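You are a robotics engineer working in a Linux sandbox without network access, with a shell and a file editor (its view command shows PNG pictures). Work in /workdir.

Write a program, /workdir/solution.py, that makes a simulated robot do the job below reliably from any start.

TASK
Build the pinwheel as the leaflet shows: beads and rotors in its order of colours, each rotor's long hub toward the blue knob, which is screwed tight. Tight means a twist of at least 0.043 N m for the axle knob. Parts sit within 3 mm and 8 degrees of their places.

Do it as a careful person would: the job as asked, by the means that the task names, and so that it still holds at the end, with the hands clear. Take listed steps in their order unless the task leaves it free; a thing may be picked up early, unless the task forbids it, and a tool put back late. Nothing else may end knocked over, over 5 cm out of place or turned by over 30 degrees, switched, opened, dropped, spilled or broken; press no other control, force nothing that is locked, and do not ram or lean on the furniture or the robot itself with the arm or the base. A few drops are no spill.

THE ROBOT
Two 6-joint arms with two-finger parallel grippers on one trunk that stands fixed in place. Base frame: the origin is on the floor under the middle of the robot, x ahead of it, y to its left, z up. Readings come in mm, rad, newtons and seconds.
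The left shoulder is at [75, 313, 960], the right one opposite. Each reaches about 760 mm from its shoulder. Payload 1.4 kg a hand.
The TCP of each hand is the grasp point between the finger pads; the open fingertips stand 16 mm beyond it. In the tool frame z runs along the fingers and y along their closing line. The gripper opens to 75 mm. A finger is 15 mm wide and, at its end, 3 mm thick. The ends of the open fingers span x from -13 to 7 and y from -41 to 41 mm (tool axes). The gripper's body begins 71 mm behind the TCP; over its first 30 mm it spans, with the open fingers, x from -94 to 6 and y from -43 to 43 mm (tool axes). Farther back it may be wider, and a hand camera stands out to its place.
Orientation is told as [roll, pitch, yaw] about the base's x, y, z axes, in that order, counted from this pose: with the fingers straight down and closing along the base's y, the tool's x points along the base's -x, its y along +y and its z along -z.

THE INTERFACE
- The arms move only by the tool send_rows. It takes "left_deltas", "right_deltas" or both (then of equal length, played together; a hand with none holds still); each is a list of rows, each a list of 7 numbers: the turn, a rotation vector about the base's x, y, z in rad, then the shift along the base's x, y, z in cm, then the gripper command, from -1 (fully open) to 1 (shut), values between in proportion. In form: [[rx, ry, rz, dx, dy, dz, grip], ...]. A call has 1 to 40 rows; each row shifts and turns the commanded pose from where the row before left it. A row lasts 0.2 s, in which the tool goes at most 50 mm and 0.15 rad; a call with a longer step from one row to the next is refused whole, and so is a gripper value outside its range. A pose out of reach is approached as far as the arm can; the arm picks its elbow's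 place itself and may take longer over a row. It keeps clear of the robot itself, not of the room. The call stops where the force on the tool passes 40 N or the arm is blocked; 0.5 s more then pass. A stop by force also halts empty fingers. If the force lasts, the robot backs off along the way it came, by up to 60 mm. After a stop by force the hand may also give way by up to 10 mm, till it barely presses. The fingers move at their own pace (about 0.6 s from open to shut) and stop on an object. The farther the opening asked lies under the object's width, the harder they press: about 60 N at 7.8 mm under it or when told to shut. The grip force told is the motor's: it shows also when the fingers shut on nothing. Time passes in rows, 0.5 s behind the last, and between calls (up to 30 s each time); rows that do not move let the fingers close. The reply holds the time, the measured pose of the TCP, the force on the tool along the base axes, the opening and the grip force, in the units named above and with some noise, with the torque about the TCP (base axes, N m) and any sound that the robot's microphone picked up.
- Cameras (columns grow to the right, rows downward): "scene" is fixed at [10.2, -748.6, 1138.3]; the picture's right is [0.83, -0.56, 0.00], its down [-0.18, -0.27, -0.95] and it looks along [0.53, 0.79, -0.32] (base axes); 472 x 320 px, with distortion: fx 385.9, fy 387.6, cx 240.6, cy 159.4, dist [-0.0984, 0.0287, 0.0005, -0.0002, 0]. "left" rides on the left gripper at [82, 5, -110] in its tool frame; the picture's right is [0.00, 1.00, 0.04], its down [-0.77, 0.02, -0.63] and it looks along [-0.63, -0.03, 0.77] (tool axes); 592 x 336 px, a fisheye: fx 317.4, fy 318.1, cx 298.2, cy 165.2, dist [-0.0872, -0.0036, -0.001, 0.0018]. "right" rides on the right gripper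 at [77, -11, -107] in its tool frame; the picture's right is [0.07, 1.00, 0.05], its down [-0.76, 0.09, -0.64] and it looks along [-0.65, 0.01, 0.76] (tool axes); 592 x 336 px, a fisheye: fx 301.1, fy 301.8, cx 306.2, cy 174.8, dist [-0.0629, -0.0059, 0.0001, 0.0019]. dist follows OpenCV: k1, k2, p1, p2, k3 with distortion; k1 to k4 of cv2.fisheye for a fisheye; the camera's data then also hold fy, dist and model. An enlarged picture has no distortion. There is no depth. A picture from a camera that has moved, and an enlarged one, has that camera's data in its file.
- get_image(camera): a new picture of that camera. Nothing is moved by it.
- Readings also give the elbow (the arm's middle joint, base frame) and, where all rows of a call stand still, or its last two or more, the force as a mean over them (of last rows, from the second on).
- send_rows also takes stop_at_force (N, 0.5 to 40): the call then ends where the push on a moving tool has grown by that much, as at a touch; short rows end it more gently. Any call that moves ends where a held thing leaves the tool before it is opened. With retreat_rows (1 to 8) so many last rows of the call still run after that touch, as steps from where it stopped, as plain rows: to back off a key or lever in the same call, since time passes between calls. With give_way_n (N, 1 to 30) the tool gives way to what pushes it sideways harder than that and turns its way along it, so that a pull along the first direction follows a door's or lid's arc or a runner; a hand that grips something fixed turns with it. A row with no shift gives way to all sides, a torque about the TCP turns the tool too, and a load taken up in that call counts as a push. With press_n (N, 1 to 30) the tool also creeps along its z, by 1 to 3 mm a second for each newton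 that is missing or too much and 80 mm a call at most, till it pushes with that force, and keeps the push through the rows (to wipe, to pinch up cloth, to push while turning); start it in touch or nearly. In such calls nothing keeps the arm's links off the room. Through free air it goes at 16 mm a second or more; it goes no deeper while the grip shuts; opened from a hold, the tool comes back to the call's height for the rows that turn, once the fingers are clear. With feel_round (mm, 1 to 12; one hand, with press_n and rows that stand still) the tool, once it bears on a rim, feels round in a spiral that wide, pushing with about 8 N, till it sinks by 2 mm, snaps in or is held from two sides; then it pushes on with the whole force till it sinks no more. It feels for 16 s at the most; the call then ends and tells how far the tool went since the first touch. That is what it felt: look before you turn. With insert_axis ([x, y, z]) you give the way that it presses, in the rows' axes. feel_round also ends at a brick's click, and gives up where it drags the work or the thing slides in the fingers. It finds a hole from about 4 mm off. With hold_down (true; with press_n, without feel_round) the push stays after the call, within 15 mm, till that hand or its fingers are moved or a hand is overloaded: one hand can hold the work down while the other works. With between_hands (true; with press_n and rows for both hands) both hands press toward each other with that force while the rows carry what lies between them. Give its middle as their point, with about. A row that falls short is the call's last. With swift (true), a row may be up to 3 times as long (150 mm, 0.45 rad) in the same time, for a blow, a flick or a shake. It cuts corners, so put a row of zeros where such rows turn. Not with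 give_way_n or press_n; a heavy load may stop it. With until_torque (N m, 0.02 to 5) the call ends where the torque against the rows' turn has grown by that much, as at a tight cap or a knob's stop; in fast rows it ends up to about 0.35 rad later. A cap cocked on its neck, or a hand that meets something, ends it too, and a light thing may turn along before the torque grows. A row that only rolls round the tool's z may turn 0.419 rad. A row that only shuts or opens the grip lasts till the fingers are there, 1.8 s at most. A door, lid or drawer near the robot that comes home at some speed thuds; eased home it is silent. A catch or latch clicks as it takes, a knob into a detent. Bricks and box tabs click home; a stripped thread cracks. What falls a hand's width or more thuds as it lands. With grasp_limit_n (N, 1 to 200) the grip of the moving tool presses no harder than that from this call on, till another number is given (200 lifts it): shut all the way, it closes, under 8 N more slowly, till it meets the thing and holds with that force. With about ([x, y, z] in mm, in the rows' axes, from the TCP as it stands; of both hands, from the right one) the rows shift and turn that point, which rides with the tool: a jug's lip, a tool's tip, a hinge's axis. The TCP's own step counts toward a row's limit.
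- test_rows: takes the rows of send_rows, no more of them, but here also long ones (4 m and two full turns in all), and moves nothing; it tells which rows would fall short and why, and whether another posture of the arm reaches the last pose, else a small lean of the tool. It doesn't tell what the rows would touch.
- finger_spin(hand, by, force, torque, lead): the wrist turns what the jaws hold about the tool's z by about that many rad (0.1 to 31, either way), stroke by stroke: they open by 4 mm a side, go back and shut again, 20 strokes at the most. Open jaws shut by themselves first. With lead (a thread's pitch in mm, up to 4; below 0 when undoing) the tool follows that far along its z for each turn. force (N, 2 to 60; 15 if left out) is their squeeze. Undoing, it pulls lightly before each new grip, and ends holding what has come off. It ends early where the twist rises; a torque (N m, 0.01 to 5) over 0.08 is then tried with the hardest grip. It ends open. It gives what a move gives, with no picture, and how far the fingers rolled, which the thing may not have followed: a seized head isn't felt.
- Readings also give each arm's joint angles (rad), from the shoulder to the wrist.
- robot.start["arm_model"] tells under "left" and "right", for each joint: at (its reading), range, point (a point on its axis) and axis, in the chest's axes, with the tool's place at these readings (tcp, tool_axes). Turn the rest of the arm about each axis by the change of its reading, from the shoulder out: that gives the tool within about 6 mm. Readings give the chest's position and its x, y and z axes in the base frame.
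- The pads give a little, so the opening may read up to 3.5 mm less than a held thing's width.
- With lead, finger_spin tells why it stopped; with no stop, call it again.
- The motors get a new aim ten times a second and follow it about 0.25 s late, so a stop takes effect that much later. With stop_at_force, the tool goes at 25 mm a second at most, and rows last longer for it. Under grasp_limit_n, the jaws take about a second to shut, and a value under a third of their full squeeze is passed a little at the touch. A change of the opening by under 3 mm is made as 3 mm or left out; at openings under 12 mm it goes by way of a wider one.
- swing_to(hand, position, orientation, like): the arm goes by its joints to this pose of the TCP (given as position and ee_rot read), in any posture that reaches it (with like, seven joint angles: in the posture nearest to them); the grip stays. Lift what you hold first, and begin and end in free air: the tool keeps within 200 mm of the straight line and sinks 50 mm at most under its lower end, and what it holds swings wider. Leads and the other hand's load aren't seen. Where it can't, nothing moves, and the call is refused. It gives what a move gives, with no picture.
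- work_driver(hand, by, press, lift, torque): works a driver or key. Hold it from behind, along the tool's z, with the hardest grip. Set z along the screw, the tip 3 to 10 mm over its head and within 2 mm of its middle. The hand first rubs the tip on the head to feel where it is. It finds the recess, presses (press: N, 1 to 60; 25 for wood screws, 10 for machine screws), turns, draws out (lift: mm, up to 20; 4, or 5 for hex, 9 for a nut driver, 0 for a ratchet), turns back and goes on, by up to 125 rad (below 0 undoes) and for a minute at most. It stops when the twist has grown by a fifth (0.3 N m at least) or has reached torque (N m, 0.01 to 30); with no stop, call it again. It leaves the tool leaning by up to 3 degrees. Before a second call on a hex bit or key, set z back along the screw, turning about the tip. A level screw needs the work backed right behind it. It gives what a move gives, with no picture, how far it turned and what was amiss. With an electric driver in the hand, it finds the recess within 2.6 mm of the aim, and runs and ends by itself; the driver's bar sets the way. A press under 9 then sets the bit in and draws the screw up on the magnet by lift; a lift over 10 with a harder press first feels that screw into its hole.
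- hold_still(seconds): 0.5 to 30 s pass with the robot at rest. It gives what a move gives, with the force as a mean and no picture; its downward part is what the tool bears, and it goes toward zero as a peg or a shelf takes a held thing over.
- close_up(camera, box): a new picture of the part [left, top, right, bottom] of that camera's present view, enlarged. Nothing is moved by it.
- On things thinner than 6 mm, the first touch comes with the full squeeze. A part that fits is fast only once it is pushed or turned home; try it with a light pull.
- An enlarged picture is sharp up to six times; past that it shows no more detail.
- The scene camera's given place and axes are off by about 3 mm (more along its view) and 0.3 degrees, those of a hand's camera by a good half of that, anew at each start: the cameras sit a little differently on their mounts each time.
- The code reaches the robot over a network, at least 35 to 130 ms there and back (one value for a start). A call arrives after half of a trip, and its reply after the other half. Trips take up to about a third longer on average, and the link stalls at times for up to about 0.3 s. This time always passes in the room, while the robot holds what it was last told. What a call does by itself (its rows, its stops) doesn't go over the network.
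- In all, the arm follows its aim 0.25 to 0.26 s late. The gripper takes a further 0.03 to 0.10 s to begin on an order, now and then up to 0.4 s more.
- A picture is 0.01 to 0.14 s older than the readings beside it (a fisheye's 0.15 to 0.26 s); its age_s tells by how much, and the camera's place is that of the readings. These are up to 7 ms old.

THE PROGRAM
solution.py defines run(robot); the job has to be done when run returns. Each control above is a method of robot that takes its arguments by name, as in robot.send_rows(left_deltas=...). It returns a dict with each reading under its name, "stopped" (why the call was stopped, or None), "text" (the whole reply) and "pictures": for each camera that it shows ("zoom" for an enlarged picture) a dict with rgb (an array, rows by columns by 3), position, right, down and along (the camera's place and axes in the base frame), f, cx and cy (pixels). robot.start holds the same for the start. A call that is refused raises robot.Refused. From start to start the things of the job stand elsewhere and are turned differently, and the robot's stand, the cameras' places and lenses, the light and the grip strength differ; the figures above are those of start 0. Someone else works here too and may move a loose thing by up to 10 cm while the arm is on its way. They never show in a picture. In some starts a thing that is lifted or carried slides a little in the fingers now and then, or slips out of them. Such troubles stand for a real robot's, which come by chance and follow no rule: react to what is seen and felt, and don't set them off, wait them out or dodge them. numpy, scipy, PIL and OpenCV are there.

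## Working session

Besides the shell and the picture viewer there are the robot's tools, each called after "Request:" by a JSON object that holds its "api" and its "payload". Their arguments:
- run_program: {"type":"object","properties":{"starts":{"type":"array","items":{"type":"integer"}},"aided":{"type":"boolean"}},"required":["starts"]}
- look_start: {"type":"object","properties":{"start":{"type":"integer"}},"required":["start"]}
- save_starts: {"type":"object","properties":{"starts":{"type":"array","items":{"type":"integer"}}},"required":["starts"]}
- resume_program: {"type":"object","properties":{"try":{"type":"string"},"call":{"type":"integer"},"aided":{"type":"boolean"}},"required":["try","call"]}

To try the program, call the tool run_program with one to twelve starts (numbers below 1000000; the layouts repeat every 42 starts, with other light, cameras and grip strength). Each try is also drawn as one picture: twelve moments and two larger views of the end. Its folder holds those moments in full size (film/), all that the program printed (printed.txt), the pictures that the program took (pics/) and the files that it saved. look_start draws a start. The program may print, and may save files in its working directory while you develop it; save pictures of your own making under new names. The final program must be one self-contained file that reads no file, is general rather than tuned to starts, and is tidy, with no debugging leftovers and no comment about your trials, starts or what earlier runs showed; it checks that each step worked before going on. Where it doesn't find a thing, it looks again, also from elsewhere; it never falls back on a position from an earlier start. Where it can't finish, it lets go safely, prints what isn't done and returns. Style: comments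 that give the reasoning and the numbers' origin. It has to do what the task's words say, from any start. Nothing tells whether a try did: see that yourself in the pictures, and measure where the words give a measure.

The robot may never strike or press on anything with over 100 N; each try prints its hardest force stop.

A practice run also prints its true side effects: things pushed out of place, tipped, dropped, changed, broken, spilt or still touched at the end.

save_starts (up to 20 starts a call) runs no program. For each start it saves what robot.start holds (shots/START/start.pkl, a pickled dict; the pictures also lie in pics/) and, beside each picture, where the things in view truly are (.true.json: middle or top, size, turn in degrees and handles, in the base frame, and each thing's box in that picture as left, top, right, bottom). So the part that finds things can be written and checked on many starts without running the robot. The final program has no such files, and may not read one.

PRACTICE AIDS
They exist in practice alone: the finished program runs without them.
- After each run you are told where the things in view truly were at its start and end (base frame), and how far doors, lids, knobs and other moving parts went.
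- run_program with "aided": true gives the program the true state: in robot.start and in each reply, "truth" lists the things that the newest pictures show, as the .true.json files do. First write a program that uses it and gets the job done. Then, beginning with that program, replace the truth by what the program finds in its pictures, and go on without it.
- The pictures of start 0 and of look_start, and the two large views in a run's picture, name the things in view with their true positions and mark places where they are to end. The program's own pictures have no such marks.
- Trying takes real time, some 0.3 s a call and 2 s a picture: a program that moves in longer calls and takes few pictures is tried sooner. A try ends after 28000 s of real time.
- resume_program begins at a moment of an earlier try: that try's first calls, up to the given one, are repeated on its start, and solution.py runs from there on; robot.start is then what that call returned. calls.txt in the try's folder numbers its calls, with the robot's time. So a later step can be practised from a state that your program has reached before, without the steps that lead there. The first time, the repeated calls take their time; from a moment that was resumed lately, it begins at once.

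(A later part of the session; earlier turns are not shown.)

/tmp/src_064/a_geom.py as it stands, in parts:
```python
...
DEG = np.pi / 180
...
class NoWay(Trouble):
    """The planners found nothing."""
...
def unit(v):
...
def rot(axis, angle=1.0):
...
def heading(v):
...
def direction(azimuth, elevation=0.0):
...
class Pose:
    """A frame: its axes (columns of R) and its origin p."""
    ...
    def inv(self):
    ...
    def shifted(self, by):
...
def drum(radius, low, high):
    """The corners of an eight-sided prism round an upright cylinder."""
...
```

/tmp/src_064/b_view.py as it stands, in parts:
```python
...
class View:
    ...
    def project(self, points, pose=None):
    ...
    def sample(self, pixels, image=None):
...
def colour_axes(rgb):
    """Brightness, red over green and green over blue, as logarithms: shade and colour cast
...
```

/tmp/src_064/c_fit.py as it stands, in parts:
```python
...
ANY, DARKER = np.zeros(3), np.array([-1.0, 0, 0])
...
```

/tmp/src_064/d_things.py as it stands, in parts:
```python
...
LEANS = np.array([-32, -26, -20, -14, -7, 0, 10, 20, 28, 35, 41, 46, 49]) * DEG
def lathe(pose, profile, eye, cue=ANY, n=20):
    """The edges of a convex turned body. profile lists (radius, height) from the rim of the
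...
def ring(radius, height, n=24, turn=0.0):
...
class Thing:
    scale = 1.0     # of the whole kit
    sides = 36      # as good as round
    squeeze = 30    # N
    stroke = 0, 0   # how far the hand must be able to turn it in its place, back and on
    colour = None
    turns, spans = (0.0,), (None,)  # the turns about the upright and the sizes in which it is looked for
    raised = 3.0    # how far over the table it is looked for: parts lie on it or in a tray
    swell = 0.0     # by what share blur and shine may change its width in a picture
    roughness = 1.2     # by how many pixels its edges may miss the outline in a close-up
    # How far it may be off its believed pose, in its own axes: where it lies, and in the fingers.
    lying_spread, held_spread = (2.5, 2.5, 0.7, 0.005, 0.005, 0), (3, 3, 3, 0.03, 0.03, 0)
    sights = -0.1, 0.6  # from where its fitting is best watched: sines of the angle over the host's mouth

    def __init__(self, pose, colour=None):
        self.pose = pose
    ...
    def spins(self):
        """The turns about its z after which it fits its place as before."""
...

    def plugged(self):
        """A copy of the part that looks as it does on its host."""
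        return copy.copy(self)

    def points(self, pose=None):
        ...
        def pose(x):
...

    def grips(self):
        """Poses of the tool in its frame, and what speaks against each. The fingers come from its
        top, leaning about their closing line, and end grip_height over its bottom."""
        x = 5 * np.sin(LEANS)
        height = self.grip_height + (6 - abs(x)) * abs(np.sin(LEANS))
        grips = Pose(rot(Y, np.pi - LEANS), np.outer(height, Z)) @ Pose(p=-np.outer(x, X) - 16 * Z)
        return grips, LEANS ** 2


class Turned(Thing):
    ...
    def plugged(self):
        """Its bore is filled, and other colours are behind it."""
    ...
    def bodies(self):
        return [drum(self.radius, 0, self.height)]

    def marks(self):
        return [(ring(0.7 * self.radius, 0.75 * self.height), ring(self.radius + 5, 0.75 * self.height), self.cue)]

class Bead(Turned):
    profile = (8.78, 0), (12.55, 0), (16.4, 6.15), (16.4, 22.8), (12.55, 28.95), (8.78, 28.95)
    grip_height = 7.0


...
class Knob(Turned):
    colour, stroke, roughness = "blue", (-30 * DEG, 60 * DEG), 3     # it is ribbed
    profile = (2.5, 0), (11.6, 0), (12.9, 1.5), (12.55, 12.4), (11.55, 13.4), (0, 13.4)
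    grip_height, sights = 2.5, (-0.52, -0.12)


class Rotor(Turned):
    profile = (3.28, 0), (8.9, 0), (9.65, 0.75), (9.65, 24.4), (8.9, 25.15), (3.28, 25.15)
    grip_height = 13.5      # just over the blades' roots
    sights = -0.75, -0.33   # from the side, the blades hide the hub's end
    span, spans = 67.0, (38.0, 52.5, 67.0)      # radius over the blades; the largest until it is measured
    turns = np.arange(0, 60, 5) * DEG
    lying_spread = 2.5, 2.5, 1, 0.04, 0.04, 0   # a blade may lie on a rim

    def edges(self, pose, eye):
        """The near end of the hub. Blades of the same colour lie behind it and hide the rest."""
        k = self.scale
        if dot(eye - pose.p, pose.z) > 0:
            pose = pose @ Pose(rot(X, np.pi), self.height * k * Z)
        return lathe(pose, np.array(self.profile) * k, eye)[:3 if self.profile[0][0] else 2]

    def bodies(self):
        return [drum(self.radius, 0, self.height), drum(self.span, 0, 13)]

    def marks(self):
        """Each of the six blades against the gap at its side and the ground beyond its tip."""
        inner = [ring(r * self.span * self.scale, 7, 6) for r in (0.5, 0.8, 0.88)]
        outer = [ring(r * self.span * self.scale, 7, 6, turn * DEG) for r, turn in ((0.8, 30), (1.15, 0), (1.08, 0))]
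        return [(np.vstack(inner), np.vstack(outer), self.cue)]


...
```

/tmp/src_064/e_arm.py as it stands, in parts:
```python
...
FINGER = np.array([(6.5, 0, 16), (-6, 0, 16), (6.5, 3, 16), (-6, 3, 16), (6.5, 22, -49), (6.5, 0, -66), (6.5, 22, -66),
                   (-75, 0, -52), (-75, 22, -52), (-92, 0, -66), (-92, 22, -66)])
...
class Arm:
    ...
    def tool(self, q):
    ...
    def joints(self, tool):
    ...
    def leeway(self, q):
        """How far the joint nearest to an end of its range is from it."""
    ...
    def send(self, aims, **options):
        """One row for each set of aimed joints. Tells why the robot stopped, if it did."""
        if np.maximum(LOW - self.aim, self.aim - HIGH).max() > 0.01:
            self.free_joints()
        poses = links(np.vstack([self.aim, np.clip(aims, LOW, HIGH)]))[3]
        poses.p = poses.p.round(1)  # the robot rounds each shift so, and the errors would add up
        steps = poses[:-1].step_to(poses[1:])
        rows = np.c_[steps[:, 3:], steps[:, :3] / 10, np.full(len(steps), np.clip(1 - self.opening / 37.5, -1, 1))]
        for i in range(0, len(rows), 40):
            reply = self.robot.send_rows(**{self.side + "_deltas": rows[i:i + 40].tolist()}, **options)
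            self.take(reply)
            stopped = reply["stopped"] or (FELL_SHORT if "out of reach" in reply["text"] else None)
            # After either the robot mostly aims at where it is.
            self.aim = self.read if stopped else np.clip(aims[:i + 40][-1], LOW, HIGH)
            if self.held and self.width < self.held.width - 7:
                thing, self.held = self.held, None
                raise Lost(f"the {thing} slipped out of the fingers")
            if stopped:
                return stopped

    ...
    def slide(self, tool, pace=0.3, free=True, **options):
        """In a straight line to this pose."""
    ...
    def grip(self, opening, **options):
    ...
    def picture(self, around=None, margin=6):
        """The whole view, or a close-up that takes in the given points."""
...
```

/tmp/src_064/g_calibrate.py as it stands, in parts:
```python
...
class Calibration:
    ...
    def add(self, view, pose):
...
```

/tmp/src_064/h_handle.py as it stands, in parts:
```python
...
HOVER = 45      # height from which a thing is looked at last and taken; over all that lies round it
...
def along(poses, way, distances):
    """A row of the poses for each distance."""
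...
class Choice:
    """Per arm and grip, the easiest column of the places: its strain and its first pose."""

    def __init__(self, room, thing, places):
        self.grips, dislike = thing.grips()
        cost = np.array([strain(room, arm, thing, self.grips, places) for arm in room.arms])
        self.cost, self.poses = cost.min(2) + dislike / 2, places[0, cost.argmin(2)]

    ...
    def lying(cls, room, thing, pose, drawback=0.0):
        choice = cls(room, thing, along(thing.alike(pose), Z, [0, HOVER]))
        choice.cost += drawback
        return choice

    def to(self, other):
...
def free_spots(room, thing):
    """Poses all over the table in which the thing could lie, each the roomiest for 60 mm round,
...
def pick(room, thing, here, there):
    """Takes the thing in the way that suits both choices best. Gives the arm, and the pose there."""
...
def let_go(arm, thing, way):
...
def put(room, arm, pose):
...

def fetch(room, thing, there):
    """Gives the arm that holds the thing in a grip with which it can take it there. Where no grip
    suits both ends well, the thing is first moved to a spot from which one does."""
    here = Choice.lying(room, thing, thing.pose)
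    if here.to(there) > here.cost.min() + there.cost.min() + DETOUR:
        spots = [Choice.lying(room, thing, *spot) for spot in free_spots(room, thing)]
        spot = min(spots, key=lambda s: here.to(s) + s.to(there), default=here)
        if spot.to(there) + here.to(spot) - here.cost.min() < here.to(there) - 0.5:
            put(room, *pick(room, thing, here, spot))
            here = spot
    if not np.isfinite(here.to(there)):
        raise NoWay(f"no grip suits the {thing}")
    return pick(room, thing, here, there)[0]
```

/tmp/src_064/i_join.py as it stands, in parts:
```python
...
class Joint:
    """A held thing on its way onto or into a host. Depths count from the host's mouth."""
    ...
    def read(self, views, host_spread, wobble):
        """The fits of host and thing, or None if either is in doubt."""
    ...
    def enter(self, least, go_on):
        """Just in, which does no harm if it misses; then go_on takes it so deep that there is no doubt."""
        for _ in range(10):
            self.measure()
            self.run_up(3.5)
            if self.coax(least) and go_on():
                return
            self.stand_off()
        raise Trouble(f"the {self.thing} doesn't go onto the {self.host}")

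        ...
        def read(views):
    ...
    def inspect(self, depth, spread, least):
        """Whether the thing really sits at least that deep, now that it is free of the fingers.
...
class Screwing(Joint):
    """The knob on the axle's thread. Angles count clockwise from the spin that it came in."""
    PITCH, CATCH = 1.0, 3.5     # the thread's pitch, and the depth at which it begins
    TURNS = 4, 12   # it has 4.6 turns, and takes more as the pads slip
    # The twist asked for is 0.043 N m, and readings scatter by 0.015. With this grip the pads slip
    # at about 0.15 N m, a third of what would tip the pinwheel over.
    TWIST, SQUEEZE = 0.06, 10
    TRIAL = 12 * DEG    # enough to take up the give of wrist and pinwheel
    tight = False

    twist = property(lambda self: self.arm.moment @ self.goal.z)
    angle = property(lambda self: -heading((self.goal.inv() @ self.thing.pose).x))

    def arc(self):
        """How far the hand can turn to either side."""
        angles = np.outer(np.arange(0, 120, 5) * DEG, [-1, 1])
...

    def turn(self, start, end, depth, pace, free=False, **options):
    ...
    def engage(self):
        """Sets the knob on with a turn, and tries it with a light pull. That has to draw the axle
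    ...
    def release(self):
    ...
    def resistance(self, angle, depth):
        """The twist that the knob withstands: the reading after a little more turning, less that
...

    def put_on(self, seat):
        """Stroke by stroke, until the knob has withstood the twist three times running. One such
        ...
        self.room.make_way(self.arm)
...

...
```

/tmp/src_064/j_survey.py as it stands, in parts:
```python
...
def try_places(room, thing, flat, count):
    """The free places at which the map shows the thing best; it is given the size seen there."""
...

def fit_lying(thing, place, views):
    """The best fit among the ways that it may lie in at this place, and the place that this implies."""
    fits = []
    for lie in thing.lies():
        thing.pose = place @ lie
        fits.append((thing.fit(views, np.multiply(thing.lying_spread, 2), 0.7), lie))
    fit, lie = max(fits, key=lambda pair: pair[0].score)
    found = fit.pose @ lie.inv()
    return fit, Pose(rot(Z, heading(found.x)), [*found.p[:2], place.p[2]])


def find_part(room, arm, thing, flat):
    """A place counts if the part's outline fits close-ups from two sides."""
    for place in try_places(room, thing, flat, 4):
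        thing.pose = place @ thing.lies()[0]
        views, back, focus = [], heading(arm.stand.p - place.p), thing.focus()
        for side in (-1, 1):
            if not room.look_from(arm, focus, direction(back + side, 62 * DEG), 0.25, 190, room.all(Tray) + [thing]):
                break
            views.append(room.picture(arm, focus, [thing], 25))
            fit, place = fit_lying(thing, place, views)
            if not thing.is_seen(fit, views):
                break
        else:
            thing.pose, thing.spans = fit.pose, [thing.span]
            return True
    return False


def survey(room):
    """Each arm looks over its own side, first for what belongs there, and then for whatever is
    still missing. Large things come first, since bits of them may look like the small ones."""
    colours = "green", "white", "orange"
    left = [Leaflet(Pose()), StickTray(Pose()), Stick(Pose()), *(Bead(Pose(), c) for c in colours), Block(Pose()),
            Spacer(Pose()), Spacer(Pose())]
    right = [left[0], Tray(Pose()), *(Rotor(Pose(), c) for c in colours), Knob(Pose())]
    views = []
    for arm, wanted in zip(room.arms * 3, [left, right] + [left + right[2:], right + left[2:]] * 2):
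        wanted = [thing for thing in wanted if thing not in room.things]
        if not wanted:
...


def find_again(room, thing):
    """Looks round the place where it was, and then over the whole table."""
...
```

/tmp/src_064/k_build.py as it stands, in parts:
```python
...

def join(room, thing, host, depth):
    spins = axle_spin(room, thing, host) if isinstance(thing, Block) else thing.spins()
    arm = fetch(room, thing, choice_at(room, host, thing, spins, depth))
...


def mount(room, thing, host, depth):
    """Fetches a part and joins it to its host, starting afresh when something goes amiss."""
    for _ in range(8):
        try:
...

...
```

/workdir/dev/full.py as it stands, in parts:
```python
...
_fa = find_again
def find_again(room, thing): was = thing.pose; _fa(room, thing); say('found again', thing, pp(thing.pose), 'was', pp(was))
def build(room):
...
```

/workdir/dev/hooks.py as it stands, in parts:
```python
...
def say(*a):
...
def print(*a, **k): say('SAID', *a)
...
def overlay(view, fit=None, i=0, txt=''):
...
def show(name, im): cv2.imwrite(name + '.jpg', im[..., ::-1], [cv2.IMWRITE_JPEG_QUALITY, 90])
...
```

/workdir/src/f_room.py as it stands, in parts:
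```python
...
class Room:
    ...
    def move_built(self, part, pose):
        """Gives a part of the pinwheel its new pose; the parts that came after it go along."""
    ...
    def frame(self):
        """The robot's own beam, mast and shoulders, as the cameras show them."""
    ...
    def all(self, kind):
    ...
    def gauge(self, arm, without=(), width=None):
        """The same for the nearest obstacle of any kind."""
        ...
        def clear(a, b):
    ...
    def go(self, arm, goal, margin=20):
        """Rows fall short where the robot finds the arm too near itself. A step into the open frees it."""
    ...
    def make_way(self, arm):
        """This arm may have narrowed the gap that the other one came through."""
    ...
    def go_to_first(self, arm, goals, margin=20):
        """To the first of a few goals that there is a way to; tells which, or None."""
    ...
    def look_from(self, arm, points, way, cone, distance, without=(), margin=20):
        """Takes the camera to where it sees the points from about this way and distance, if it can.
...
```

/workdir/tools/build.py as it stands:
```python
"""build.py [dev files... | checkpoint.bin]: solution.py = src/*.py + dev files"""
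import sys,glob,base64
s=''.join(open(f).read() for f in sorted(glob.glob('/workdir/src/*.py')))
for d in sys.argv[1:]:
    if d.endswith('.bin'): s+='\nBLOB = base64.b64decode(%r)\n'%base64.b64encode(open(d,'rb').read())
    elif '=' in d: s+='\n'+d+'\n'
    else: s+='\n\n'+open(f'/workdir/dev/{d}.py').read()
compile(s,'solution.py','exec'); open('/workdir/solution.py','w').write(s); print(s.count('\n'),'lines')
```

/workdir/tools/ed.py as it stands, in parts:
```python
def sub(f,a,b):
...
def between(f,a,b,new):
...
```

```bash
cd /workdir && cat > /tmp/e.py <<'EOF'
exec(open('/workdir/tools/ed.py').read())
f='src/d_things.py'
sub(f,'''    raised = 3.0    # how far over''','''    tilt, tilts = 0, (0,)   # by how many quarter turns it has toppled, and may be stood up again
    far_leans = (-39,)      # degrees beyond LEANS, for the very end of the reach; the heels keep 9 mm off the table
    raised = 3.0    # how far over''')
between(f,'''    def grips(self):
        """Poses of the tool in its frame, and what''','''    def plugged(self):
        """Its bore is filled''','''    def leaning(self, leans):
        """Poses of the tool in its frame. The fingers come from its top, leaning about their closing
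        line, and end grip_height over its bottom, or as much higher as their heels need."""
        x, turns = 5 * np.sin(leans), Pose(rot(Y, np.pi - leans))
        grips = turns @ Pose(p=-np.outer(x, X) - 16 * Z)
        height = np.maximum(self.grip_height + (6 - abs(x)) * abs(np.sin(leans)), 9 - grips(FINGER[-1])[:, 2])
        return grips.shifted(np.outer(height, Z))

    def grips(self):
        """The tool's poses that it can be held in, and what speaks against each."""
        leans = np.r_[np.multiply(self.far_leans, DEG), LEANS]
        return self.leaning(leans), leans ** 2 + 12 * (leans < LEANS[0])


class Turned(Thing):
    """When it has toppled, its frame stays upright, on the floor under its middle, and the part is
    turned in that frame about y."""
    swell, tilts = 0.012, (0, 1)
    ends = 2    # how many of its ends may go on first
    TIP = 75 * DEG  # as far as a hand can turn it over, from one end of LEANS to the other

    def __init_subclass__(cls):
        cls.radius, cls.height = np.max(cls.profile, 0)

    lying_spread = property(lambda self: (*Thing.lying_spread[:5], 0.12 * (self.tilt == 1)))

    def toppled(self, scale=1.0):
        middle = self.radius if self.tilt == 1 else self.height / 2
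        return Pose(rot(Y, self.tilt * np.pi / 2), middle * scale * Z) @ Pose(p=-self.height / 2 * scale * Z)

    def alike(self, pose):
        return pose @ Pose(rot(Z, np.arange(self.ends) * np.pi)) if self.tilt == 1 else super().alike(pose)

    def lies(self):
        return [Pose(rot(Z, turn * DEG)) for turn in range(0, 360 // self.ends, 30)] if self.tilt == 1 else super().lies()

    def grips(self):
        if not self.tilt:
            return super().grips()
        leans = np.array([-32, -27, 43, 48]) * DEG  # those from which the hand can lean over by TIP
        return Pose(rot(Z, np.pi * (leans > 0))) @ self.leaning(leans), leans ** 2

    def edges(self, pose, eye):
        """A white side in the shade may be darker than what is behind it."""
        cue = ANY if self.colour == "white" else self.cue
        return lathe(pose @ self.toppled(self.scale), np.array(self.profile) * self.scale, eye, cue)

''')
sub(f,'''        return [drum(self.radius, 0, self.height)]

    def marks(self):
        return [(ring(0.7''','''        return [self.toppled()(drum(self.radius, 0, self.height))]

    def marks(self):
        return [(ring(0.7''')
sub(f,'''(8.78, 28.95)
    grip_height = 7.0
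''','''(8.78, 28.95)
    grip_height, far_leans = 7.0, (-46, -39)
''')
sub(f,'''    grip_height, sights = 2.5, (-0.52, -0.12)
''','''    grip_height, sights = 2.5, (-0.52, -0.12)
    ends, tilts = 1, (0, 2, 1)

    def is_seen(self, fit, views):
        """Its outline is the same either way up, but only its bottom has a hole, which is half as bright at most."""
        body, evidence = fit.pose @ self.toppled(self.scale), 0.0
        for view in views:
            facing = unit(body.inv()(view.pose.p))[2]
            rings = [body(ring(radius, self.height * self.scale * (facing > 0))) for radius in (1, 6)]
            middle, around = np.median(colour_axes(view.sample(view.project(rings)))[..., 0], 1)
            evidence += facing * (1 if middle > around - 0.2 else -1)
        return super().is_seen(fit, views) and evidence > 0
''')
sub(f,'''    lying_spread = 2.5, 2.5, 1, 0.04, 0.04, 0   # a blade may lie on a rim
''','''    tilts, lying_spread = (0,), (2.5, 2.5, 1, 0.04, 0.04, 0)    # a blade may lie on a rim
''')

f='src/j_survey.py'
between(f,'def fit_lying','def survey','''def fit_lying(thing, place, views):
    """Gives the thing the best of the ways that it may lie in at this place, and tells the place that
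    this implies; None if it isn't seen in any. Upright is far the likeliest, so a good fit settles it."""
    fits = []
    for thing.tilt in thing.tilts:
        for lie in thing.lies():
            thing.pose = place @ lie
            fit = thing.fit(views, np.multiply(thing.lying_spread, 2), 0.7)
            if thing.is_seen(fit, views):
                fits.append((fit, lie, thing.tilt))
        if any(fit.share > 0.85 and not tilt for fit, _, tilt in fits):
            break
    if not fits:
        thing.tilt = 0
        return None
    fit, lie, thing.tilt = max(fits, key=lambda entry: entry[0].score)
    thing.pose, found = fit.pose, fit.pose @ lie.inv()
    return Pose(rot(Z, heading(found.x)), [*found.p[:2], place.p[2]])


def find_part(room, arm, thing, flat):
    """A place counts if the part's outline fits close-ups from two sides."""
    for place in try_places(room, thing, flat, 4):
        thing.pose = place @ thing.lies()[0]
        views, back, focus = [], heading(arm.stand.p - place.p), thing.focus()
        for side in (-1, 1):
            if not room.look_from(arm, focus, direction(back + side, 62 * DEG), 0.25, 190, room.all(Tray) + [thing]):
                break
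            views.append(room.picture(arm, focus, [thing], 25))
            place = fit_lying(thing, place, views)
            if place is None:
                break
        else:
            thing.spans = [thing.span]
            return True
    return False


''')

f='src/h_handle.py'
sub(f,'''def fetch(room, thing, there):''','''def tip_up(room, thing):
    """Turns a toppled part toward its bottom as far as the hand can. Let go just over a free spot,
    it falls the rest of the quarter turn by itself."""
    here, tipped, spots = Choice.lying(room, thing, thing.pose), Pose(rot(Y, -thing.TIP)), []
    lowest = min(thing.points(tipped)[:, 2].min(), (tipped @ here.grips)(FINGER[:2])[..., 2].min())
    for spot, drawback in free_spots(room, thing):
        spots.append(Choice(room, thing, along(spot @ thing.spins() @ tipped, Z, [-lowest, HOVER - lowest]), drawback))
    if not any(np.isfinite(here.to(spot)) for spot in spots):
        raise NoWay(f"the {thing} can't be stood up")
    put(room, *pick(room, thing, here, min(spots, key=here.to)))


def fetch(room, thing, there):''')
sub(f,'''    def __init__(self, room, thing, places):
        self.grips''','''    def __init__(self, room, thing, places, drawback=0.0):
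        self.grips''')
sub(f,'cost.min(2) + dislike / 2, places','cost.min(2) + dislike / 2 + drawback, places')
sub(f,'''        choice = cls(room, thing, along(thing.alike(pose), Z, [0, HOVER]))
        choice.cost += drawback
        return choice
''','''        return cls(room, thing, along(thing.alike(pose), Z, [0, HOVER]), drawback)
''')

f='src/k_build.py'
sub(f,'''        try:
            join(room''','''        try:
            if thing.tilt:
                tip_up(room, thing)
                find_again(room, thing)
                continue
            join(room''')
sub(f,'for _ in range(8):','for _ in range(10):')

f='src/e_arm.py'
sub(f,'''                thing, self.held = self.held, None
''','''                thing, self.held = self.held, None
                self.grip(thing.width + 14)     # while the fingers are closing, the robot stops every move
''')

f='src/i_join.py'
sub(f,'''    tight = False

''','''    turns, tight = 0.0, False

''')
between(f,'''    def put_on(self, seat):''',None,'''    def reached(self, seat):
        return min(self.CATCH + self.PITCH * self.turns, seat)

    def tighten(self, angle, seat):
        """Stroke by stroke, until the knob has withstood the twist three times more than it has failed
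        to. One such reading in twenty comes from the wrist's friction alone. Once it resists, the strokes
        are kept short, since pads that slip a long way round can come off it."""
        start, end = self.arc() - (0, self.TRIAL)
        withstood = 0
        for _ in range(int(self.TURNS[1] * 2 * np.pi / max(end - start, self.TRIAL))):
            depth = self.reached(seat)
            self.turn(angle, start, depth, 1.0, True)
            self.arm.grip(0, grasp_limit_n=self.SQUEEZE)
            stopped = self.turn(start, start + self.TRIAL if withstood else end, depth, 0.9, until_torque=self.TWIST + 0.01)
            angle = np.clip(self.angle, start, end)
            self.turns += (angle - start) / (2 * np.pi)
            if stopped or withstood or self.turns > self.TURNS[0]:
                withstood = max(withstood + (1 if self.resistance(angle, depth) > self.TWIST else -1), 0)
            else:
                self.release()
            self.tight = withstood == 3
            if self.tight:
                break

    def take_again(self, depth):
        """Brings the open fingers back round the knob, where it is now seen to be."""
        self.leave(depth)
        self.room.move_built(self.host, self.host.pose.shifted(self.thing.pose.p - self.goal(-depth * Z)))
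        self.room.make_way(self.arm)
        self.release()
        self.room.go(self.arm, self.arm.joints(self.tool(-25)))
        self.arm.slide(self.tool(depth), 0.2, False)
        self.arm.held = self.thing

    def put_on(self, seat):
        angle = self.engage()
        self.room.make_way(self.arm)
        self.release()
        for _ in range(4):
            try:
                return self.tighten(angle, seat)
            except Lost:    # by the fingers only: the thread holds it
                self.take_again(self.reached(seat))
                angle = 0.0

    def leave(self, depth):
        let_go(self.arm, self.thing, 25 * self.goal.z)
        return self.inspect(depth, 5, depth - 6) and self.tight     # the pull leaves the stick leaning by up to its play
''')
EOF
python /tmp/e.py; cat > /tmp/t.py <<'EOF'
exec(open('/workdir/tools/lib.py').read())
import importlib.util
old={}
for _f in sorted(glob.glob('/tmp/src_064/*.py')): exec(compile(open(_f).read(),_f,'exec'),old)
for k in ('Bead','Spacer','Knob','Rotor','Block'):
    a=globals()[k](Pose()); b=old[k](old['Pose']())
    g,c=a.grips(); h,d=b.grips(); n=len(a.far_leans)
    print(k,np.abs(g.p[n:n+13]-h.p[:13]).max(),np.abs(g.R[n:n+13]-h.R[:13]).max(), g(FINGER)[:n+1,:,2].round(1)[:,[0,1,7,9]].tolist())
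for k,t in (('Bead',1),('Spacer',1),('Knob',1),('Knob',2)):
    a=globals()[k](Pose()); a.tilt=t; g,c=a.grips(); tipped=Pose(rot(Y,-a.TIP)); m=a.toppled()(a.height/2*Z)
    print(k,t,'centre in tool',g.inv()(m)[:,[0,2]].round(1).tolist(),'lean after',(np.arccos(-(tipped@g).z[:,2])/DEG).round(),'low',(a.points(tipped)[:,2].min()-tipped(m)[2]).round(1),((tipped@g)(FINGER[:2])[...,2].min(1)-tipped(m)[2]).round(1),'axis',(tipped@a.toppled()).z)
EOF
python /tmp/t.py
```

```text
Bead 0.0 0.0 [[22.9, 13.9, 11.5, 9.0], [14.9, 7.0, 16.4, 16.6], [13.6, 7.0, 28.1, 31.0]]
Spacer 0.0 0.0 [[9.1, 1.2, 10.6, 10.8], [7.8, 1.2, 22.3, 25.2]]
Knob 0.0 0.0 [[10.4, 2.5, 11.9, 12.1], [9.1, 2.5, 23.6, 26.5]]
Rotor 0.0 0.0 [[21.4, 13.5, 22.9, 23.1], [20.1, 13.5, 34.6, 37.5]]
Block 0.0 0.0 [[14.9, 7.0, 16.4, 16.6], [13.6, 7.0, 28.1, 31.0]]
Bead 1 centre in tool [[1.4, 9.5], [1.2, 9.1], [-1.8, 10.4], [-2.0, 10.8]] lean after [43. 48. 32. 27.] low -18.6 [-8.2 -8.5 -7.  -6.4] axis [0.26 0.   0.97]
Spacer 1 centre in tool [[-0.1, 12.0], [-0.1, 11.7], [0.2, 12.5], [0.1, 12.8]] lean after [43. 48. 32. 27.] low -6.4 [-7.5 -7.8 -6.2 -5.7] axis [0.26 0.   0.97]
Knob 1 centre in tool [[1.9, 8.7], [1.7, 8.2], [-2.5, 9.7], [-2.8, 10.2]] lean after [43. 48. 32. 27.] low -10.1 [-8.5 -8.8 -7.2 -6.7] axis [0.26 0.   0.97]
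Knob 2 centre in tool [[-1.4, 13.9], [-1.1, 13.8], [1.8, 14.2], [1.9, 14.3]] lean after [43. 48. 32. 27.] low -15.2 [-6.9 -7.2 -5.6 -5.1] axis [ 0.97  0.   -0.26]
```

```bash
cd /workdir && cat > dev/drop.py <<'EOF'
# practice only: lets parts fall once each, and takes the fingers off the knob once
DROPPED = set(); DROPS = (Bead, Spacer, Knob)
def dropping(room): return room.built[0].pose.p[1] > -220
_complete = Joint.complete
def complete(s, depth):
    if dropping(s.room) and isinstance(s.thing, DROPS) and id(s.thing) not in DROPPED and s.thing.colour != 'orange':
        DROPPED.add(id(s.thing)); a = s.arm
        if isinstance(s.thing, Bead):
            p = a.pose.p + 30 * Z
            P = Pose(a.pose.R, p) @ Pose(rot(Y, np.array([55, -55, 45, -45]) * DEG)); q = a.joints(P)
            s.room.go_to_first(a, q[(a.leeway(q) > 0.03) & (s.room.gauge(a)(q) > 10)])
        else: s.room.go(a, a.joints(s.tool(-25)))
        say('DROP', s.thing, s.thing.pose.p, s.thing.pose.z)
        a.grip(s.thing.width + 14); a.grip(0)
    return _complete(s, depth)
Joint.complete = complete
_tu2 = Screwing.turn
def tu2(s, a, b, d, *k, **o):
    r = _tu2(s, a, b, d, *k, **o)
    if o and dropping(s.room) and s.turns > 2 and 'off' not in DROPPED:
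        DROPPED.add('off'); say('OFF THE KNOB'); s.release(); s.arm.slide(s.arm.pose.shifted(28 * s.goal.z)); s.arm.grip(0)
    return r
Screwing.turn = tu2
EOF
cat >> dev/hooks.py <<'EOF'
_fl = fit_lying; FITS = []
_fit3 = Thing.fit
def fit3(self, *a, **k):
    f = _fit3(self, *a, **k); FITS.append((self.tilt, f)); return f
Thing.fit = fit3
def fit_lying(thing, place, views):
    FITS.clear(); d, DRAW[0] = DRAW[0], False; r = _fl(thing, place, views); DRAW[0] = d
    best = {t: max((f for u, f in FITS if u == t), key=lambda f: f.score) for t, _ in FITS}
    if len(best) > 1: say('  lying', thing, len(views), r is not None and thing.tilt, {t: '%.2f/%.2f' % (f.share, f.score) for t, f in best.items()})
    f = next((f for _, f in FITS if f.pose is thing.pose), best[0])
    if d: show('f%04d_%s' % (views[-1].n, type(thing).__name__), overlay(views[-1], f, len(views) - 1, '%d %s t%d' % (views[-1].n, thing, thing.tilt)))
    return r
EOF
sed -i "s/say('found again', thing, pp/say('found again', thing, 'tilt', thing.tilt, pp/" dev/full.py; python tools/build.py hooks full drop; grep -v "no grip suits" /tmp/v1.txt | tail -n +8 | cut -c1-230
```

```text
2634 lines
NOWAY ['join', 'fetch', 'put', 'go'] left [-15.  23. 121.  43.  -2. -15.] [-67.  52.  73.  62.   2.  22.] [15. 10.] other [-17.  -0.  86.  74.   0.   0.]
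no clear way for the left arm; starting that step afresh
12 1 [377.  17.] ok 40s |sti l2.3 |bea l2.7 |bea l3.0 |bea l2.7 |blo l1.0 r2.4 |spa l5.5 |rot r3.0 |rot r3.0 |rot r3.0 |spa l1.4 l6.0 |kno r1.1 r3.1 arc -35 115
21 1 [535. -99.] ok 34s |sti r1.7 |bea l4.3 |bea r2.5 |bea r3.2 |blo r3.1 |spa r6.3 |rot r2.3 |rot r2.2 |rot r2.3 |spa r4.0 |kno r4.3 arc -50 90
5 1 [513. 151.] ok 39s |sti l1.1 l1.7 |bea l2.3 |bea l2.4 |bea l2.8 |blo l2.5 |spa l4.3 |rot r4.1 |rot r3.1 |rot r3.2 |spa l5.8 |kno r4.4 r2.9 arc -45 110
17 1 [ 563. -156.] FAIL the blue knob couldn't be fitted 42s |sti r2.1 x x |bea l1.2 r2.4 |bea l1.1 r2.4 |bea r2.8 |blo l1.5 r3.3 |spa r3.7 |rot r1.8 r3.8 |rot r2.8 |rot r2.9 |spa r5.5 |kno AGAIN AGAIN AGAIN AGAIN AGAIN AGAIN AGAI
29 1 [ 506. -192.] FAIL the orange bead couldn't be fitted 10s |sti l1.5 |bea r2.4 |bea r2.6 |bea AGAIN AGAIN AGAIN AGAIN AGAIN AGAIN AGAIN AGAIN
25 1 [525. -76.] ok 47s |sti l1.3 r1.6 |bea l3.2 |bea l3.3 |bea r2.8 |blo l4.3 |spa l2.6 |rot r0.8 l3.4 |rot r0.7 l2.6 |rot r0.9 l2.1 |spa l4.7 |kno r4.5 l2.7 arc -65 110
28 1 [ 495. -107.] ok 34s |sti r1.2 r1.5 |bea l2.7 |bea r2.2 |bea r2.7 |blo r2.9 |spa r4.0 |rot r2.3 |rot r2.3 |rot r2.3 |spa r4.9 |kno r3.1 arc -50 65
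```

Request:
{"api": "run_program", "payload": {"starts": [27,30,72,22,23,21]}}

```text
start 27: the program ran to its end; ended at 1902 s after 842 calls; force stops 0; side effects: none; picture: runs/069_start27/film.png
truly, at the start (base frame, mm): pinwheel foot middle [532.0, -253.0, 755.0], turned -161.0 degrees; square stick middle [454.0, -47.0, 757.0], turned -107.0 degrees; axle block middle [447.0, 11.0, 759.0], turned 95.0 degrees; pinwheel rotor middle [471.0, -435.0, 758.0], turned -55.0 degrees; large bead middle [396.0, 142.0, 759.0], turned -87.0 degrees; pinwheel rotor middle [310.0, -570.0, 758.0], turned -119.0 degrees; large bead middle [503.0, 128.0, 759.0], turned 60.0 degrees; pinwheel rotor middle [313.0, -378.0, 758.0], turned -75.0 degrees; large bead middle [602.0, 117.0, 759.0], turned 88.0 degrees; axle spacer middle [451.0, 40.0, 749.0], turned 162.0 degrees; axle spacer middle [364.0, 81.0, 749.0], turned 61.0 degrees; axle knob middle [333.0, -487.0, 752.0], turned -156.0 degrees; rotor tray middle [403.0, -490.0, 748.0], turned -96.0 degrees; stick parts tray middle [468.0, 32.0, 750.0], turned -102.0 degrees; pinwheel leaflet middle [759.0, -240.0, 873.0], turned -94.0 degrees
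truly, at the end (base frame, mm): pinwheel foot middle [531.0, -255.0, 755.0], turned -160.0 degrees; square stick middle [530.0, -254.0, 835.0], turned 20.0 degrees; axle block middle [511.0, -206.0, 918.0], turned -160.0 degrees; pinwheel rotor middle [516.0, -220.0, 921.0], turned 45.0 degrees; large bead middle [530.0, -253.0, 840.0], turned -75.0 degrees; pinwheel rotor middle [508.0, -197.0, 920.0], turned 0.0 degrees; large bead middle [530.0, -254.0, 812.0], turned 32.0 degrees; pinwheel rotor middle [500.0, -175.0, 918.0], turned -157.0 degrees; large bead middle [531.0, -254.0, 784.0], turned 45.0 degrees; axle spacer middle [494.0, -159.0, 918.0], turned 18.0 degrees; axle spacer middle [522.0, -235.0, 922.0], turned 21.0 degrees; axle knob middle [490.0, -148.0, 917.0], turned 132.0 degrees; rotor tray middle [403.0, -490.0, 748.0], turned -96.0 degrees; stick parts tray middle [468.0, 31.0, 750.0], turned -101.0 degrees
[841 1895] SAID The pinwheel isn't finished: the blue knob isn't home. Fitted so far: wooden stick, green bead, white bead, orange bead, brown block, yellow spacer, orange rotor, white rotor, green rotor, yellow spacer; all other parts are still to be fitted.

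start 30: the program ran to its end; ended at 992 s after 458 calls; force stops 0; side effects: none; picture: runs/069_start30/film.png
truly, at the start (base frame, mm): pinwheel foot middle [499.0, -291.0, 762.0], turned -6.0 degrees; square stick middle [482.0, -101.0, 761.0], turned 89.0 degrees; axle block middle [478.0, -50.0, 766.0], turned 66.0 degrees; pinwheel rotor middle [436.0, -494.0, 764.0], turned 78.0 degrees; large bead middle [709.0, 67.0, 761.0], turned -166.0 degrees; pinwheel rotor middle [311.0, -584.0, 764.0], turned -9.0 degrees; large bead middle [361.0, 151.0, 761.0], turned -166.0 degrees; pinwheel rotor middle [311.0, -438.0, 764.0], turned 64.0 degrees; large bead middle [353.0, 81.0, 761.0], turned -180.0 degrees; axle spacer middle [389.0, -23.0, 756.0], turned -144.0 degrees; axle spacer middle [429.0, 34.0, 756.0], turned -98.0 degrees; axle knob middle [421.0, -677.0, 758.0], turned 49.0 degrees; rotor tray middle [358.0, -537.0, 754.0], turned -105.0 degrees
truly, at the end (base frame, mm): pinwheel foot middle [499.0, -291.0, 762.0], turned -6.0 degrees; square stick middle [499.0, -290.0, 843.0], turned -6.0 degrees; axle block middle [478.0, -50.0, 766.0], turned 66.0 degrees; pinwheel rotor middle [436.0, -494.0, 764.0], turned 78.0 degrees; large bead middle [709.0, 67.0, 761.0], turned -166.0 degrees; pinwheel rotor middle [311.0, -584.0, 764.0], turned -9.0 degrees; large bead middle [500.0, -290.0, 819.0], turned 171.0 degrees; pinwheel rotor middle [311.0, -438.0, 764.0], turned 64.0 degrees; large bead middle [498.0, -290.0, 791.0], turned 166.0 degrees; axle spacer middle [389.0, -23.0, 756.0], turned -144.0 degrees; axle spacer middle [429.0, 34.0, 756.0], turned -98.0 degrees; axle knob middle [421.0, -677.0, 758.0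], turned 49.0 degrees; rotor tray middle [358.0, -537.0, 754.0], turned -105.0 degrees
[269  595] SAID no grip suits the orange bead; starting that step afresh
[289  641] SAID no grip suits the orange bead; starting that step afresh
[307  673] SAID no grip suits the orange bead; starting that step afresh
[327  717] SAID no grip suits the orange bead; starting that step afresh
[346  754] SAID no grip suits the orange bead; starting that step afresh
[364  793] SAID no grip suits the orange bead; starting that step afresh
[381  831] SAID no grip suits the orange bead; starting that step afresh
[400  869] SAID no grip suits the orange bead; starting that step afresh
[419  907] SAID no grip suits the orange bead; starting that step afresh
[438  946] SAID no grip suits the orange bead; starting that step afresh
[457  986] SAID The pinwheel isn't finished: the orange bead couldn't be fitted. Fitted so far: wooden stick, green bead, white bead; all other parts are still to be fitted.

start 72: the program ran to its end; ended at 1012 s after 461 calls; force stops 0; side effects: none; picture: runs/069_start72/film.png
truly, at the start (base frame, mm): pinwheel foot middle [499.0, -291.0, 762.0], turned -6.0 degrees; square stick middle [482.0, -101.0, 761.0], turned 89.0 degrees; axle block middle [478.0, -50.0, 766.0], turned 66.0 degrees; pinwheel rotor middle [436.0, -494.0, 764.0], turned 77.0 degrees; large bead middle [709.0, 67.0, 761.0], turned -166.0 degrees; pinwheel rotor middle [311.0, -584.0, 764.0], turned -9.0 degrees; large bead middle [361.0, 151.0, 761.0], turned -166.0 degrees; pinwheel rotor middle [311.0, -438.0, 764.0], turned 64.0 degrees; large bead middle [353.0, 81.0, 761.0], turned -180.0 degrees; axle spacer middle [389.0, -23.0, 756.0], turned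 -144.0 degrees; axle spacer middle [429.0, 34.0, 756.0], turned -98.0 degrees; axle knob middle [421.0, -677.0, 758.0], turned 49.0 degrees; stick parts tray middle [498.0, -20.0, 756.0], turned -102.0 degrees; rotor tray middle [357.0, -537.0, 754.0], turned -105.0 degrees
truly, at the end (base frame, mm): pinwheel foot middle [499.0, -291.0, 762.0], turned -6.0 degrees; square stick middle [499.0, -291.0, 843.0], turned -6.0 degrees; axle block middle [478.0, -50.0, 766.0], turned 66.0 degrees; pinwheel rotor middle [436.0, -494.0, 764.0], turned 77.0 degrees; large bead middle [709.0, 67.0, 761.0], turned -166.0 degrees; pinwheel rotor middle [311.0, -584.0, 764.0], turned -9.0 degrees; large bead middle [498.0, -290.0, 819.0], turned 168.0 degrees; pinwheel rotor middle [311.0, -438.0, 764.0], turned 64.0 degrees; large bead middle [498.0, -291.0, 791.0], turned -177.0 degrees; axle spacer middle [389.0, -23.0, 756.0], turned -144.0 degrees; axle spacer middle [429.0, 34.0, 756.0], turned -98.0 degrees; axle knob middle [421.0, -677.0, 758.0], turned 49.0 degrees; rotor tray middle [357.0, -537.0, 754.0], turned -105.0 degrees
[271  609] SAID no grip suits the orange bead; starting that step afresh
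[290  648] SAID no grip suits the orange bead; starting that step afresh
[309  692] SAID no grip suits the orange bead; starting that step afresh
[328  730] SAID no grip suits the orange bead; starting that step afresh
[347  771] SAID no grip suits the orange bead; starting that step afresh
[366  811] SAID no grip suits the orange bead; starting that step afresh
[384  844] SAID no grip suits the orange bead; starting that step afresh
[404  890] SAID no grip suits the orange bead; starting that step afresh
[422  929] SAID no grip suits the orange bead; starting that step afresh
[441  967] SAID no grip suits the orange bead; starting that step afresh
[460 1006] SAID The pinwheel isn't finished: the orange bead couldn't be fitted. Fitted so far: wooden stick, green bead, white bead; all other parts are still to be fitted.

start 22: the program ran to its end; ended at 1333 s after 585 calls; force stops 0; side effects: none; picture: runs/069_start22/film.png
truly, at the start (base frame, mm): pinwheel foot middle [424.0, -143.0, 755.0], turned 15.0 degrees; square stick middle [443.0, 43.0, 758.0], turned 84.0 degrees; axle block middle [457.0, 110.0, 761.0], turned 91.0 degrees; pinwheel rotor middle [334.0, -319.0, 757.0], turned 70.0 degrees; large bead middle [649.0, 200.0, 754.0], turned 10.0 degrees; pinwheel rotor middle [223.0, -438.0, 757.0], turned -146.0 degrees; large bead middle [482.0, 200.0, 760.0], turned 103.0 degrees; pinwheel rotor middle [222.0, -275.0, 757.0], turned 6.0 degrees; large bead middle [309.0, 261.0, 754.0], turned 61.0 degrees; axle spacer middle [370.0, 221.0, 749.0], turned 125.0 degrees; axle spacer middle [336.0, 90.0, 749.0], turned 37.0 degrees; axle knob middle [472.0, -481.0, 746.0], turned -86.0 degrees; stick parts tray middle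 [449.0, 123.0, 750.0], turned -101.0 degrees; rotor tray middle [292.0, -372.0, 747.0], turned -102.0 degrees; pinwheel leaflet middle [692.0, -116.0, 872.0], turned -96.0 degrees
truly, at the end (base frame, mm): pinwheel foot middle [424.0, -143.0, 755.0], turned 15.0 degrees; square stick middle [423.0, -142.0, 840.0], turned 15.0 degrees; axle block middle [408.0, -91.0, 929.0], turned -165.0 degrees; pinwheel rotor middle [334.0, -319.0, 757.0], turned 70.0 degrees; large bead middle [423.0, -143.0, 845.0], turned -59.0 degrees; pinwheel rotor middle [223.0, -438.0, 757.0], turned -146.0 degrees; large bead middle [423.0, -143.0, 815.0], turned 173.0 degrees; pinwheel rotor middle [222.0, -275.0, 757.0], turned 6.0 degrees; large bead middle [423.0, -143.0, 786.0], turned -20.0 degrees; axle spacer middle [370.0, 221.0, 749.0], turned 125.0 degrees; axle spacer middle [267.0, -67.0, 747.0], turned 115.0 degrees; axle knob middle [472.0, -481.0, 746.0], turned -86.0 degrees; rotor tray middle [292.0, -372.0, 747.0], turned -102.0 degrees; stick parts tray middle [449.0, 123.0, 750.0], turned -101.0 degrees
[201  449] SAID the green bead slipped out of the fingers; starting that step afresh
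[284  644] SAID the white bead slipped out of the fingers; starting that step afresh
[443  993] SAID the yellow spacer slipped out of the fingers; starting that step afresh
[458 1032] SAID the yellow spacer can't be stood up; starting that step afresh
[472 1068] SAID the yellow spacer can't be stood up; starting that step afresh
[486 1105] SAID the yellow spacer can't be stood up; starting that step afresh
[500 1140] SAID the yellow spacer can't be stood up; starting that step afresh
[514 1169] SAID the yellow spacer can't be stood up; starting that step afresh
[528 1201] SAID the yellow spacer can't be stood up; starting that step afresh
[542 1232] SAID the yellow spacer can't be stood up; starting that step afresh
[556 1264] SAID the yellow spacer can't be stood up; starting that step afresh
[570 1295] SAID the yellow spacer can't be stood up; starting that step afresh
[584 1326] SAID The pinwheel isn't finished: the yellow spacer couldn't be fitted. Fitted so far: wooden stick, green bead, white bead, orange bead, brown block; all other parts are still to be fitted.

start 23: the program ran to its end; ended at 2436 s after 991 calls; force stops 0; side effects: none; picture: runs/069_start23/film.png
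truly, at the start (base frame, mm): pinwheel foot middle [459.0, -113.0, 753.0], turned -101.0 degrees; square stick middle [368.0, 51.0, 754.0], turned 85.0 degrees; axle block middle [370.0, 102.0, 759.0], turned -88.0 degrees; pinwheel rotor middle [365.0, -363.0, 755.0], turned -10.0 degrees; large bead middle [451.0, 162.0, 757.0], turned 87.0 degrees; pinwheel rotor middle [258.0, -469.0, 755.0], turned 22.0 degrees; large bead middle [315.0, 285.0, 752.0], turned -54.0 degrees; pinwheel rotor middle [214.0, -326.0, 756.0], turned 127.0 degrees; large bead middle [235.0, 324.0, 752.0], turned 35.0 degrees; axle spacer middle [202.0, 53.0, 742.0], turned 46.0 degrees; axle spacer middle [286.0, 111.0, 747.0], turned 174.0 degrees; axle knob middle [486.0, -525.0, 745.0], turned -45.0 degrees; stick parts tray middle [362.0, 128.0, 749.0], turned -88.0 degrees; rotor tray middle [311.0, -426.0, 745.0], turned -92.0 degrees; pinwheel leaflet middle [634.0, -124.0, 871.0], turned -91.0 degrees
truly, at the end (base frame, mm): pinwheel foot middle [457.0, -112.0, 753.0], turned -102.0 degrees; square stick middle [457.0, -113.0, 834.0], turned 78.0 degrees; axle block middle [447.0, -164.0, 919.0], turned -12.0 degrees; pinwheel rotor middle [451.0, -148.0, 922.0], turned -8.0 degrees; large bead middle [458.0, -114.0, 839.0], turned 124.0 degrees; pinwheel rotor middle [446.0, -173.0, 921.0], turned -15.0 degrees; large bead middle [458.0, -113.0, 811.0], turned -105.0 degrees; pinwheel rotor middle [440.0, -197.0, 919.0], turned 167.0 degrees; large bead middle [457.0, -113.0, 782.0], turned 107.0 degrees; axle spacer middle [437.0, -213.0, 919.0], turned -15.0 degrees; axle spacer middle [454.0, -132.0, 923.0], turned 148.0 degrees; axle knob middle [434.0, -224.0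, 919.0], turned 150.0 degrees; rotor tray middle [311.0, -425.0, 745.0], turned -92.0 degrees; stick parts tray middle [362.0, 128.0, 749.0], turned -88.0 degrees
[213  495] SAID the green bead slipped out of the fingers; starting that step afresh
[303  700] SAID the white bead slipped out of the fingers; starting that step afresh
[472 1062] SAID the yellow spacer slipped out of the fingers; starting that step afresh
[686 1583] SAID the yellow spacer slipped out of the fingers; starting that step afresh
[760 1734] SAID the blue knob slipped out of the fingers; starting that step afresh
[990 2430] SAID The pinwheel is built and its knob is tight.

start 21: the program ran to its end; ended at 2342 s after 974 calls; force stops 0; side effects: none; picture: runs/069_start21/film.png
truly, at the start (base frame, mm): pinwheel foot middle [543.0, 85.0, 754.0], turned -7.0 degrees; square stick middle [400.0, 224.0, 754.0], turned 101.0 degrees; axle block middle [391.0, 273.0, 759.0], turned -76.0 degrees; pinwheel rotor middle [533.0, -134.0, 756.0], turned -98.0 degrees; large bead middle [508.0, 440.0, 753.0], turned -173.0 degrees; pinwheel rotor middle [404.0, -253.0, 756.0], turned -154.0 degrees; large bead middle [329.0, 363.0, 758.0], turned -141.0 degrees; pinwheel rotor middle [386.0, -102.0, 756.0], turned 122.0 degrees; large bead middle [282.0, 470.0, 753.0], turned -160.0 degrees; axle spacer middle [271.0, 206.0, 748.0], turned -136.0 degrees; axle spacer middle [299.0, 246.0, 748.0], turned 180.0 degrees; axle knob middle [569.0, -310.0, 750.0], turned 140.0 degrees; stick parts tray middle [377.0, 298.0, 749.0], turned -76.0 degrees; rotor tray middle [495.0, -194.0, 745.0], turned -81.0 degrees; pinwheel leaflet middle [741.0, 121.0, 871.0], turned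 -78.0 degrees
truly, at the end (base frame, mm): pinwheel foot middle [541.0, 85.0, 754.0], turned -8.0 degrees; square stick middle [539.0, 85.0, 839.0], turned 82.0 degrees; axle block middle [485.0, 92.0, 926.0], turned -98.0 degrees; pinwheel rotor middle [501.0, 90.0, 930.0], turned 82.0 degrees; large bead middle [539.0, 84.0, 843.0], turned 172.0 degrees; pinwheel rotor middle [476.0, 93.0, 928.0], turned 78.0 degrees; large bead middle [540.0, 84.0, 814.0], turned -9.0 degrees; pinwheel rotor middle [451.0, 97.0, 927.0], turned -97.0 degrees; large bead middle [540.0, 84.0, 784.0], turned 36.0 degrees; axle spacer middle [518.0, 87.0, 931.0], turned 82.0 degrees; axle spacer middle [434.0, 99.0, 926.0], turned 64.0 degrees; axle knob middle [423.0, 100.0, 926.0], turned -100.0 degrees; stick parts tray middle [378.0, 294.0, 749.0], turned -76.0 degrees; rotor tray middle [495.0, -194.0, 745.0], turned -81.0 degrees
[200  456] SAID the green bead slipped out of the fingers; starting that step afresh
[283  637] SAID the white bead slipped out of the fingers; starting that step afresh
[422  915] SAID the yellow spacer slipped out of the fingers; starting that step afresh
[624 1370] SAID the yellow spacer slipped out of the fingers; starting that step afresh
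[739 1623] SAID the blue knob slipped out of the fingers; starting that step afresh
[783 1732] SAID the blue knob isn't where it was; starting that step afresh
[799 1772] SAID the blue knob isn't where it was; starting that step afresh
[973 2335] SAID The pinwheel is built and its knob is tight.
```

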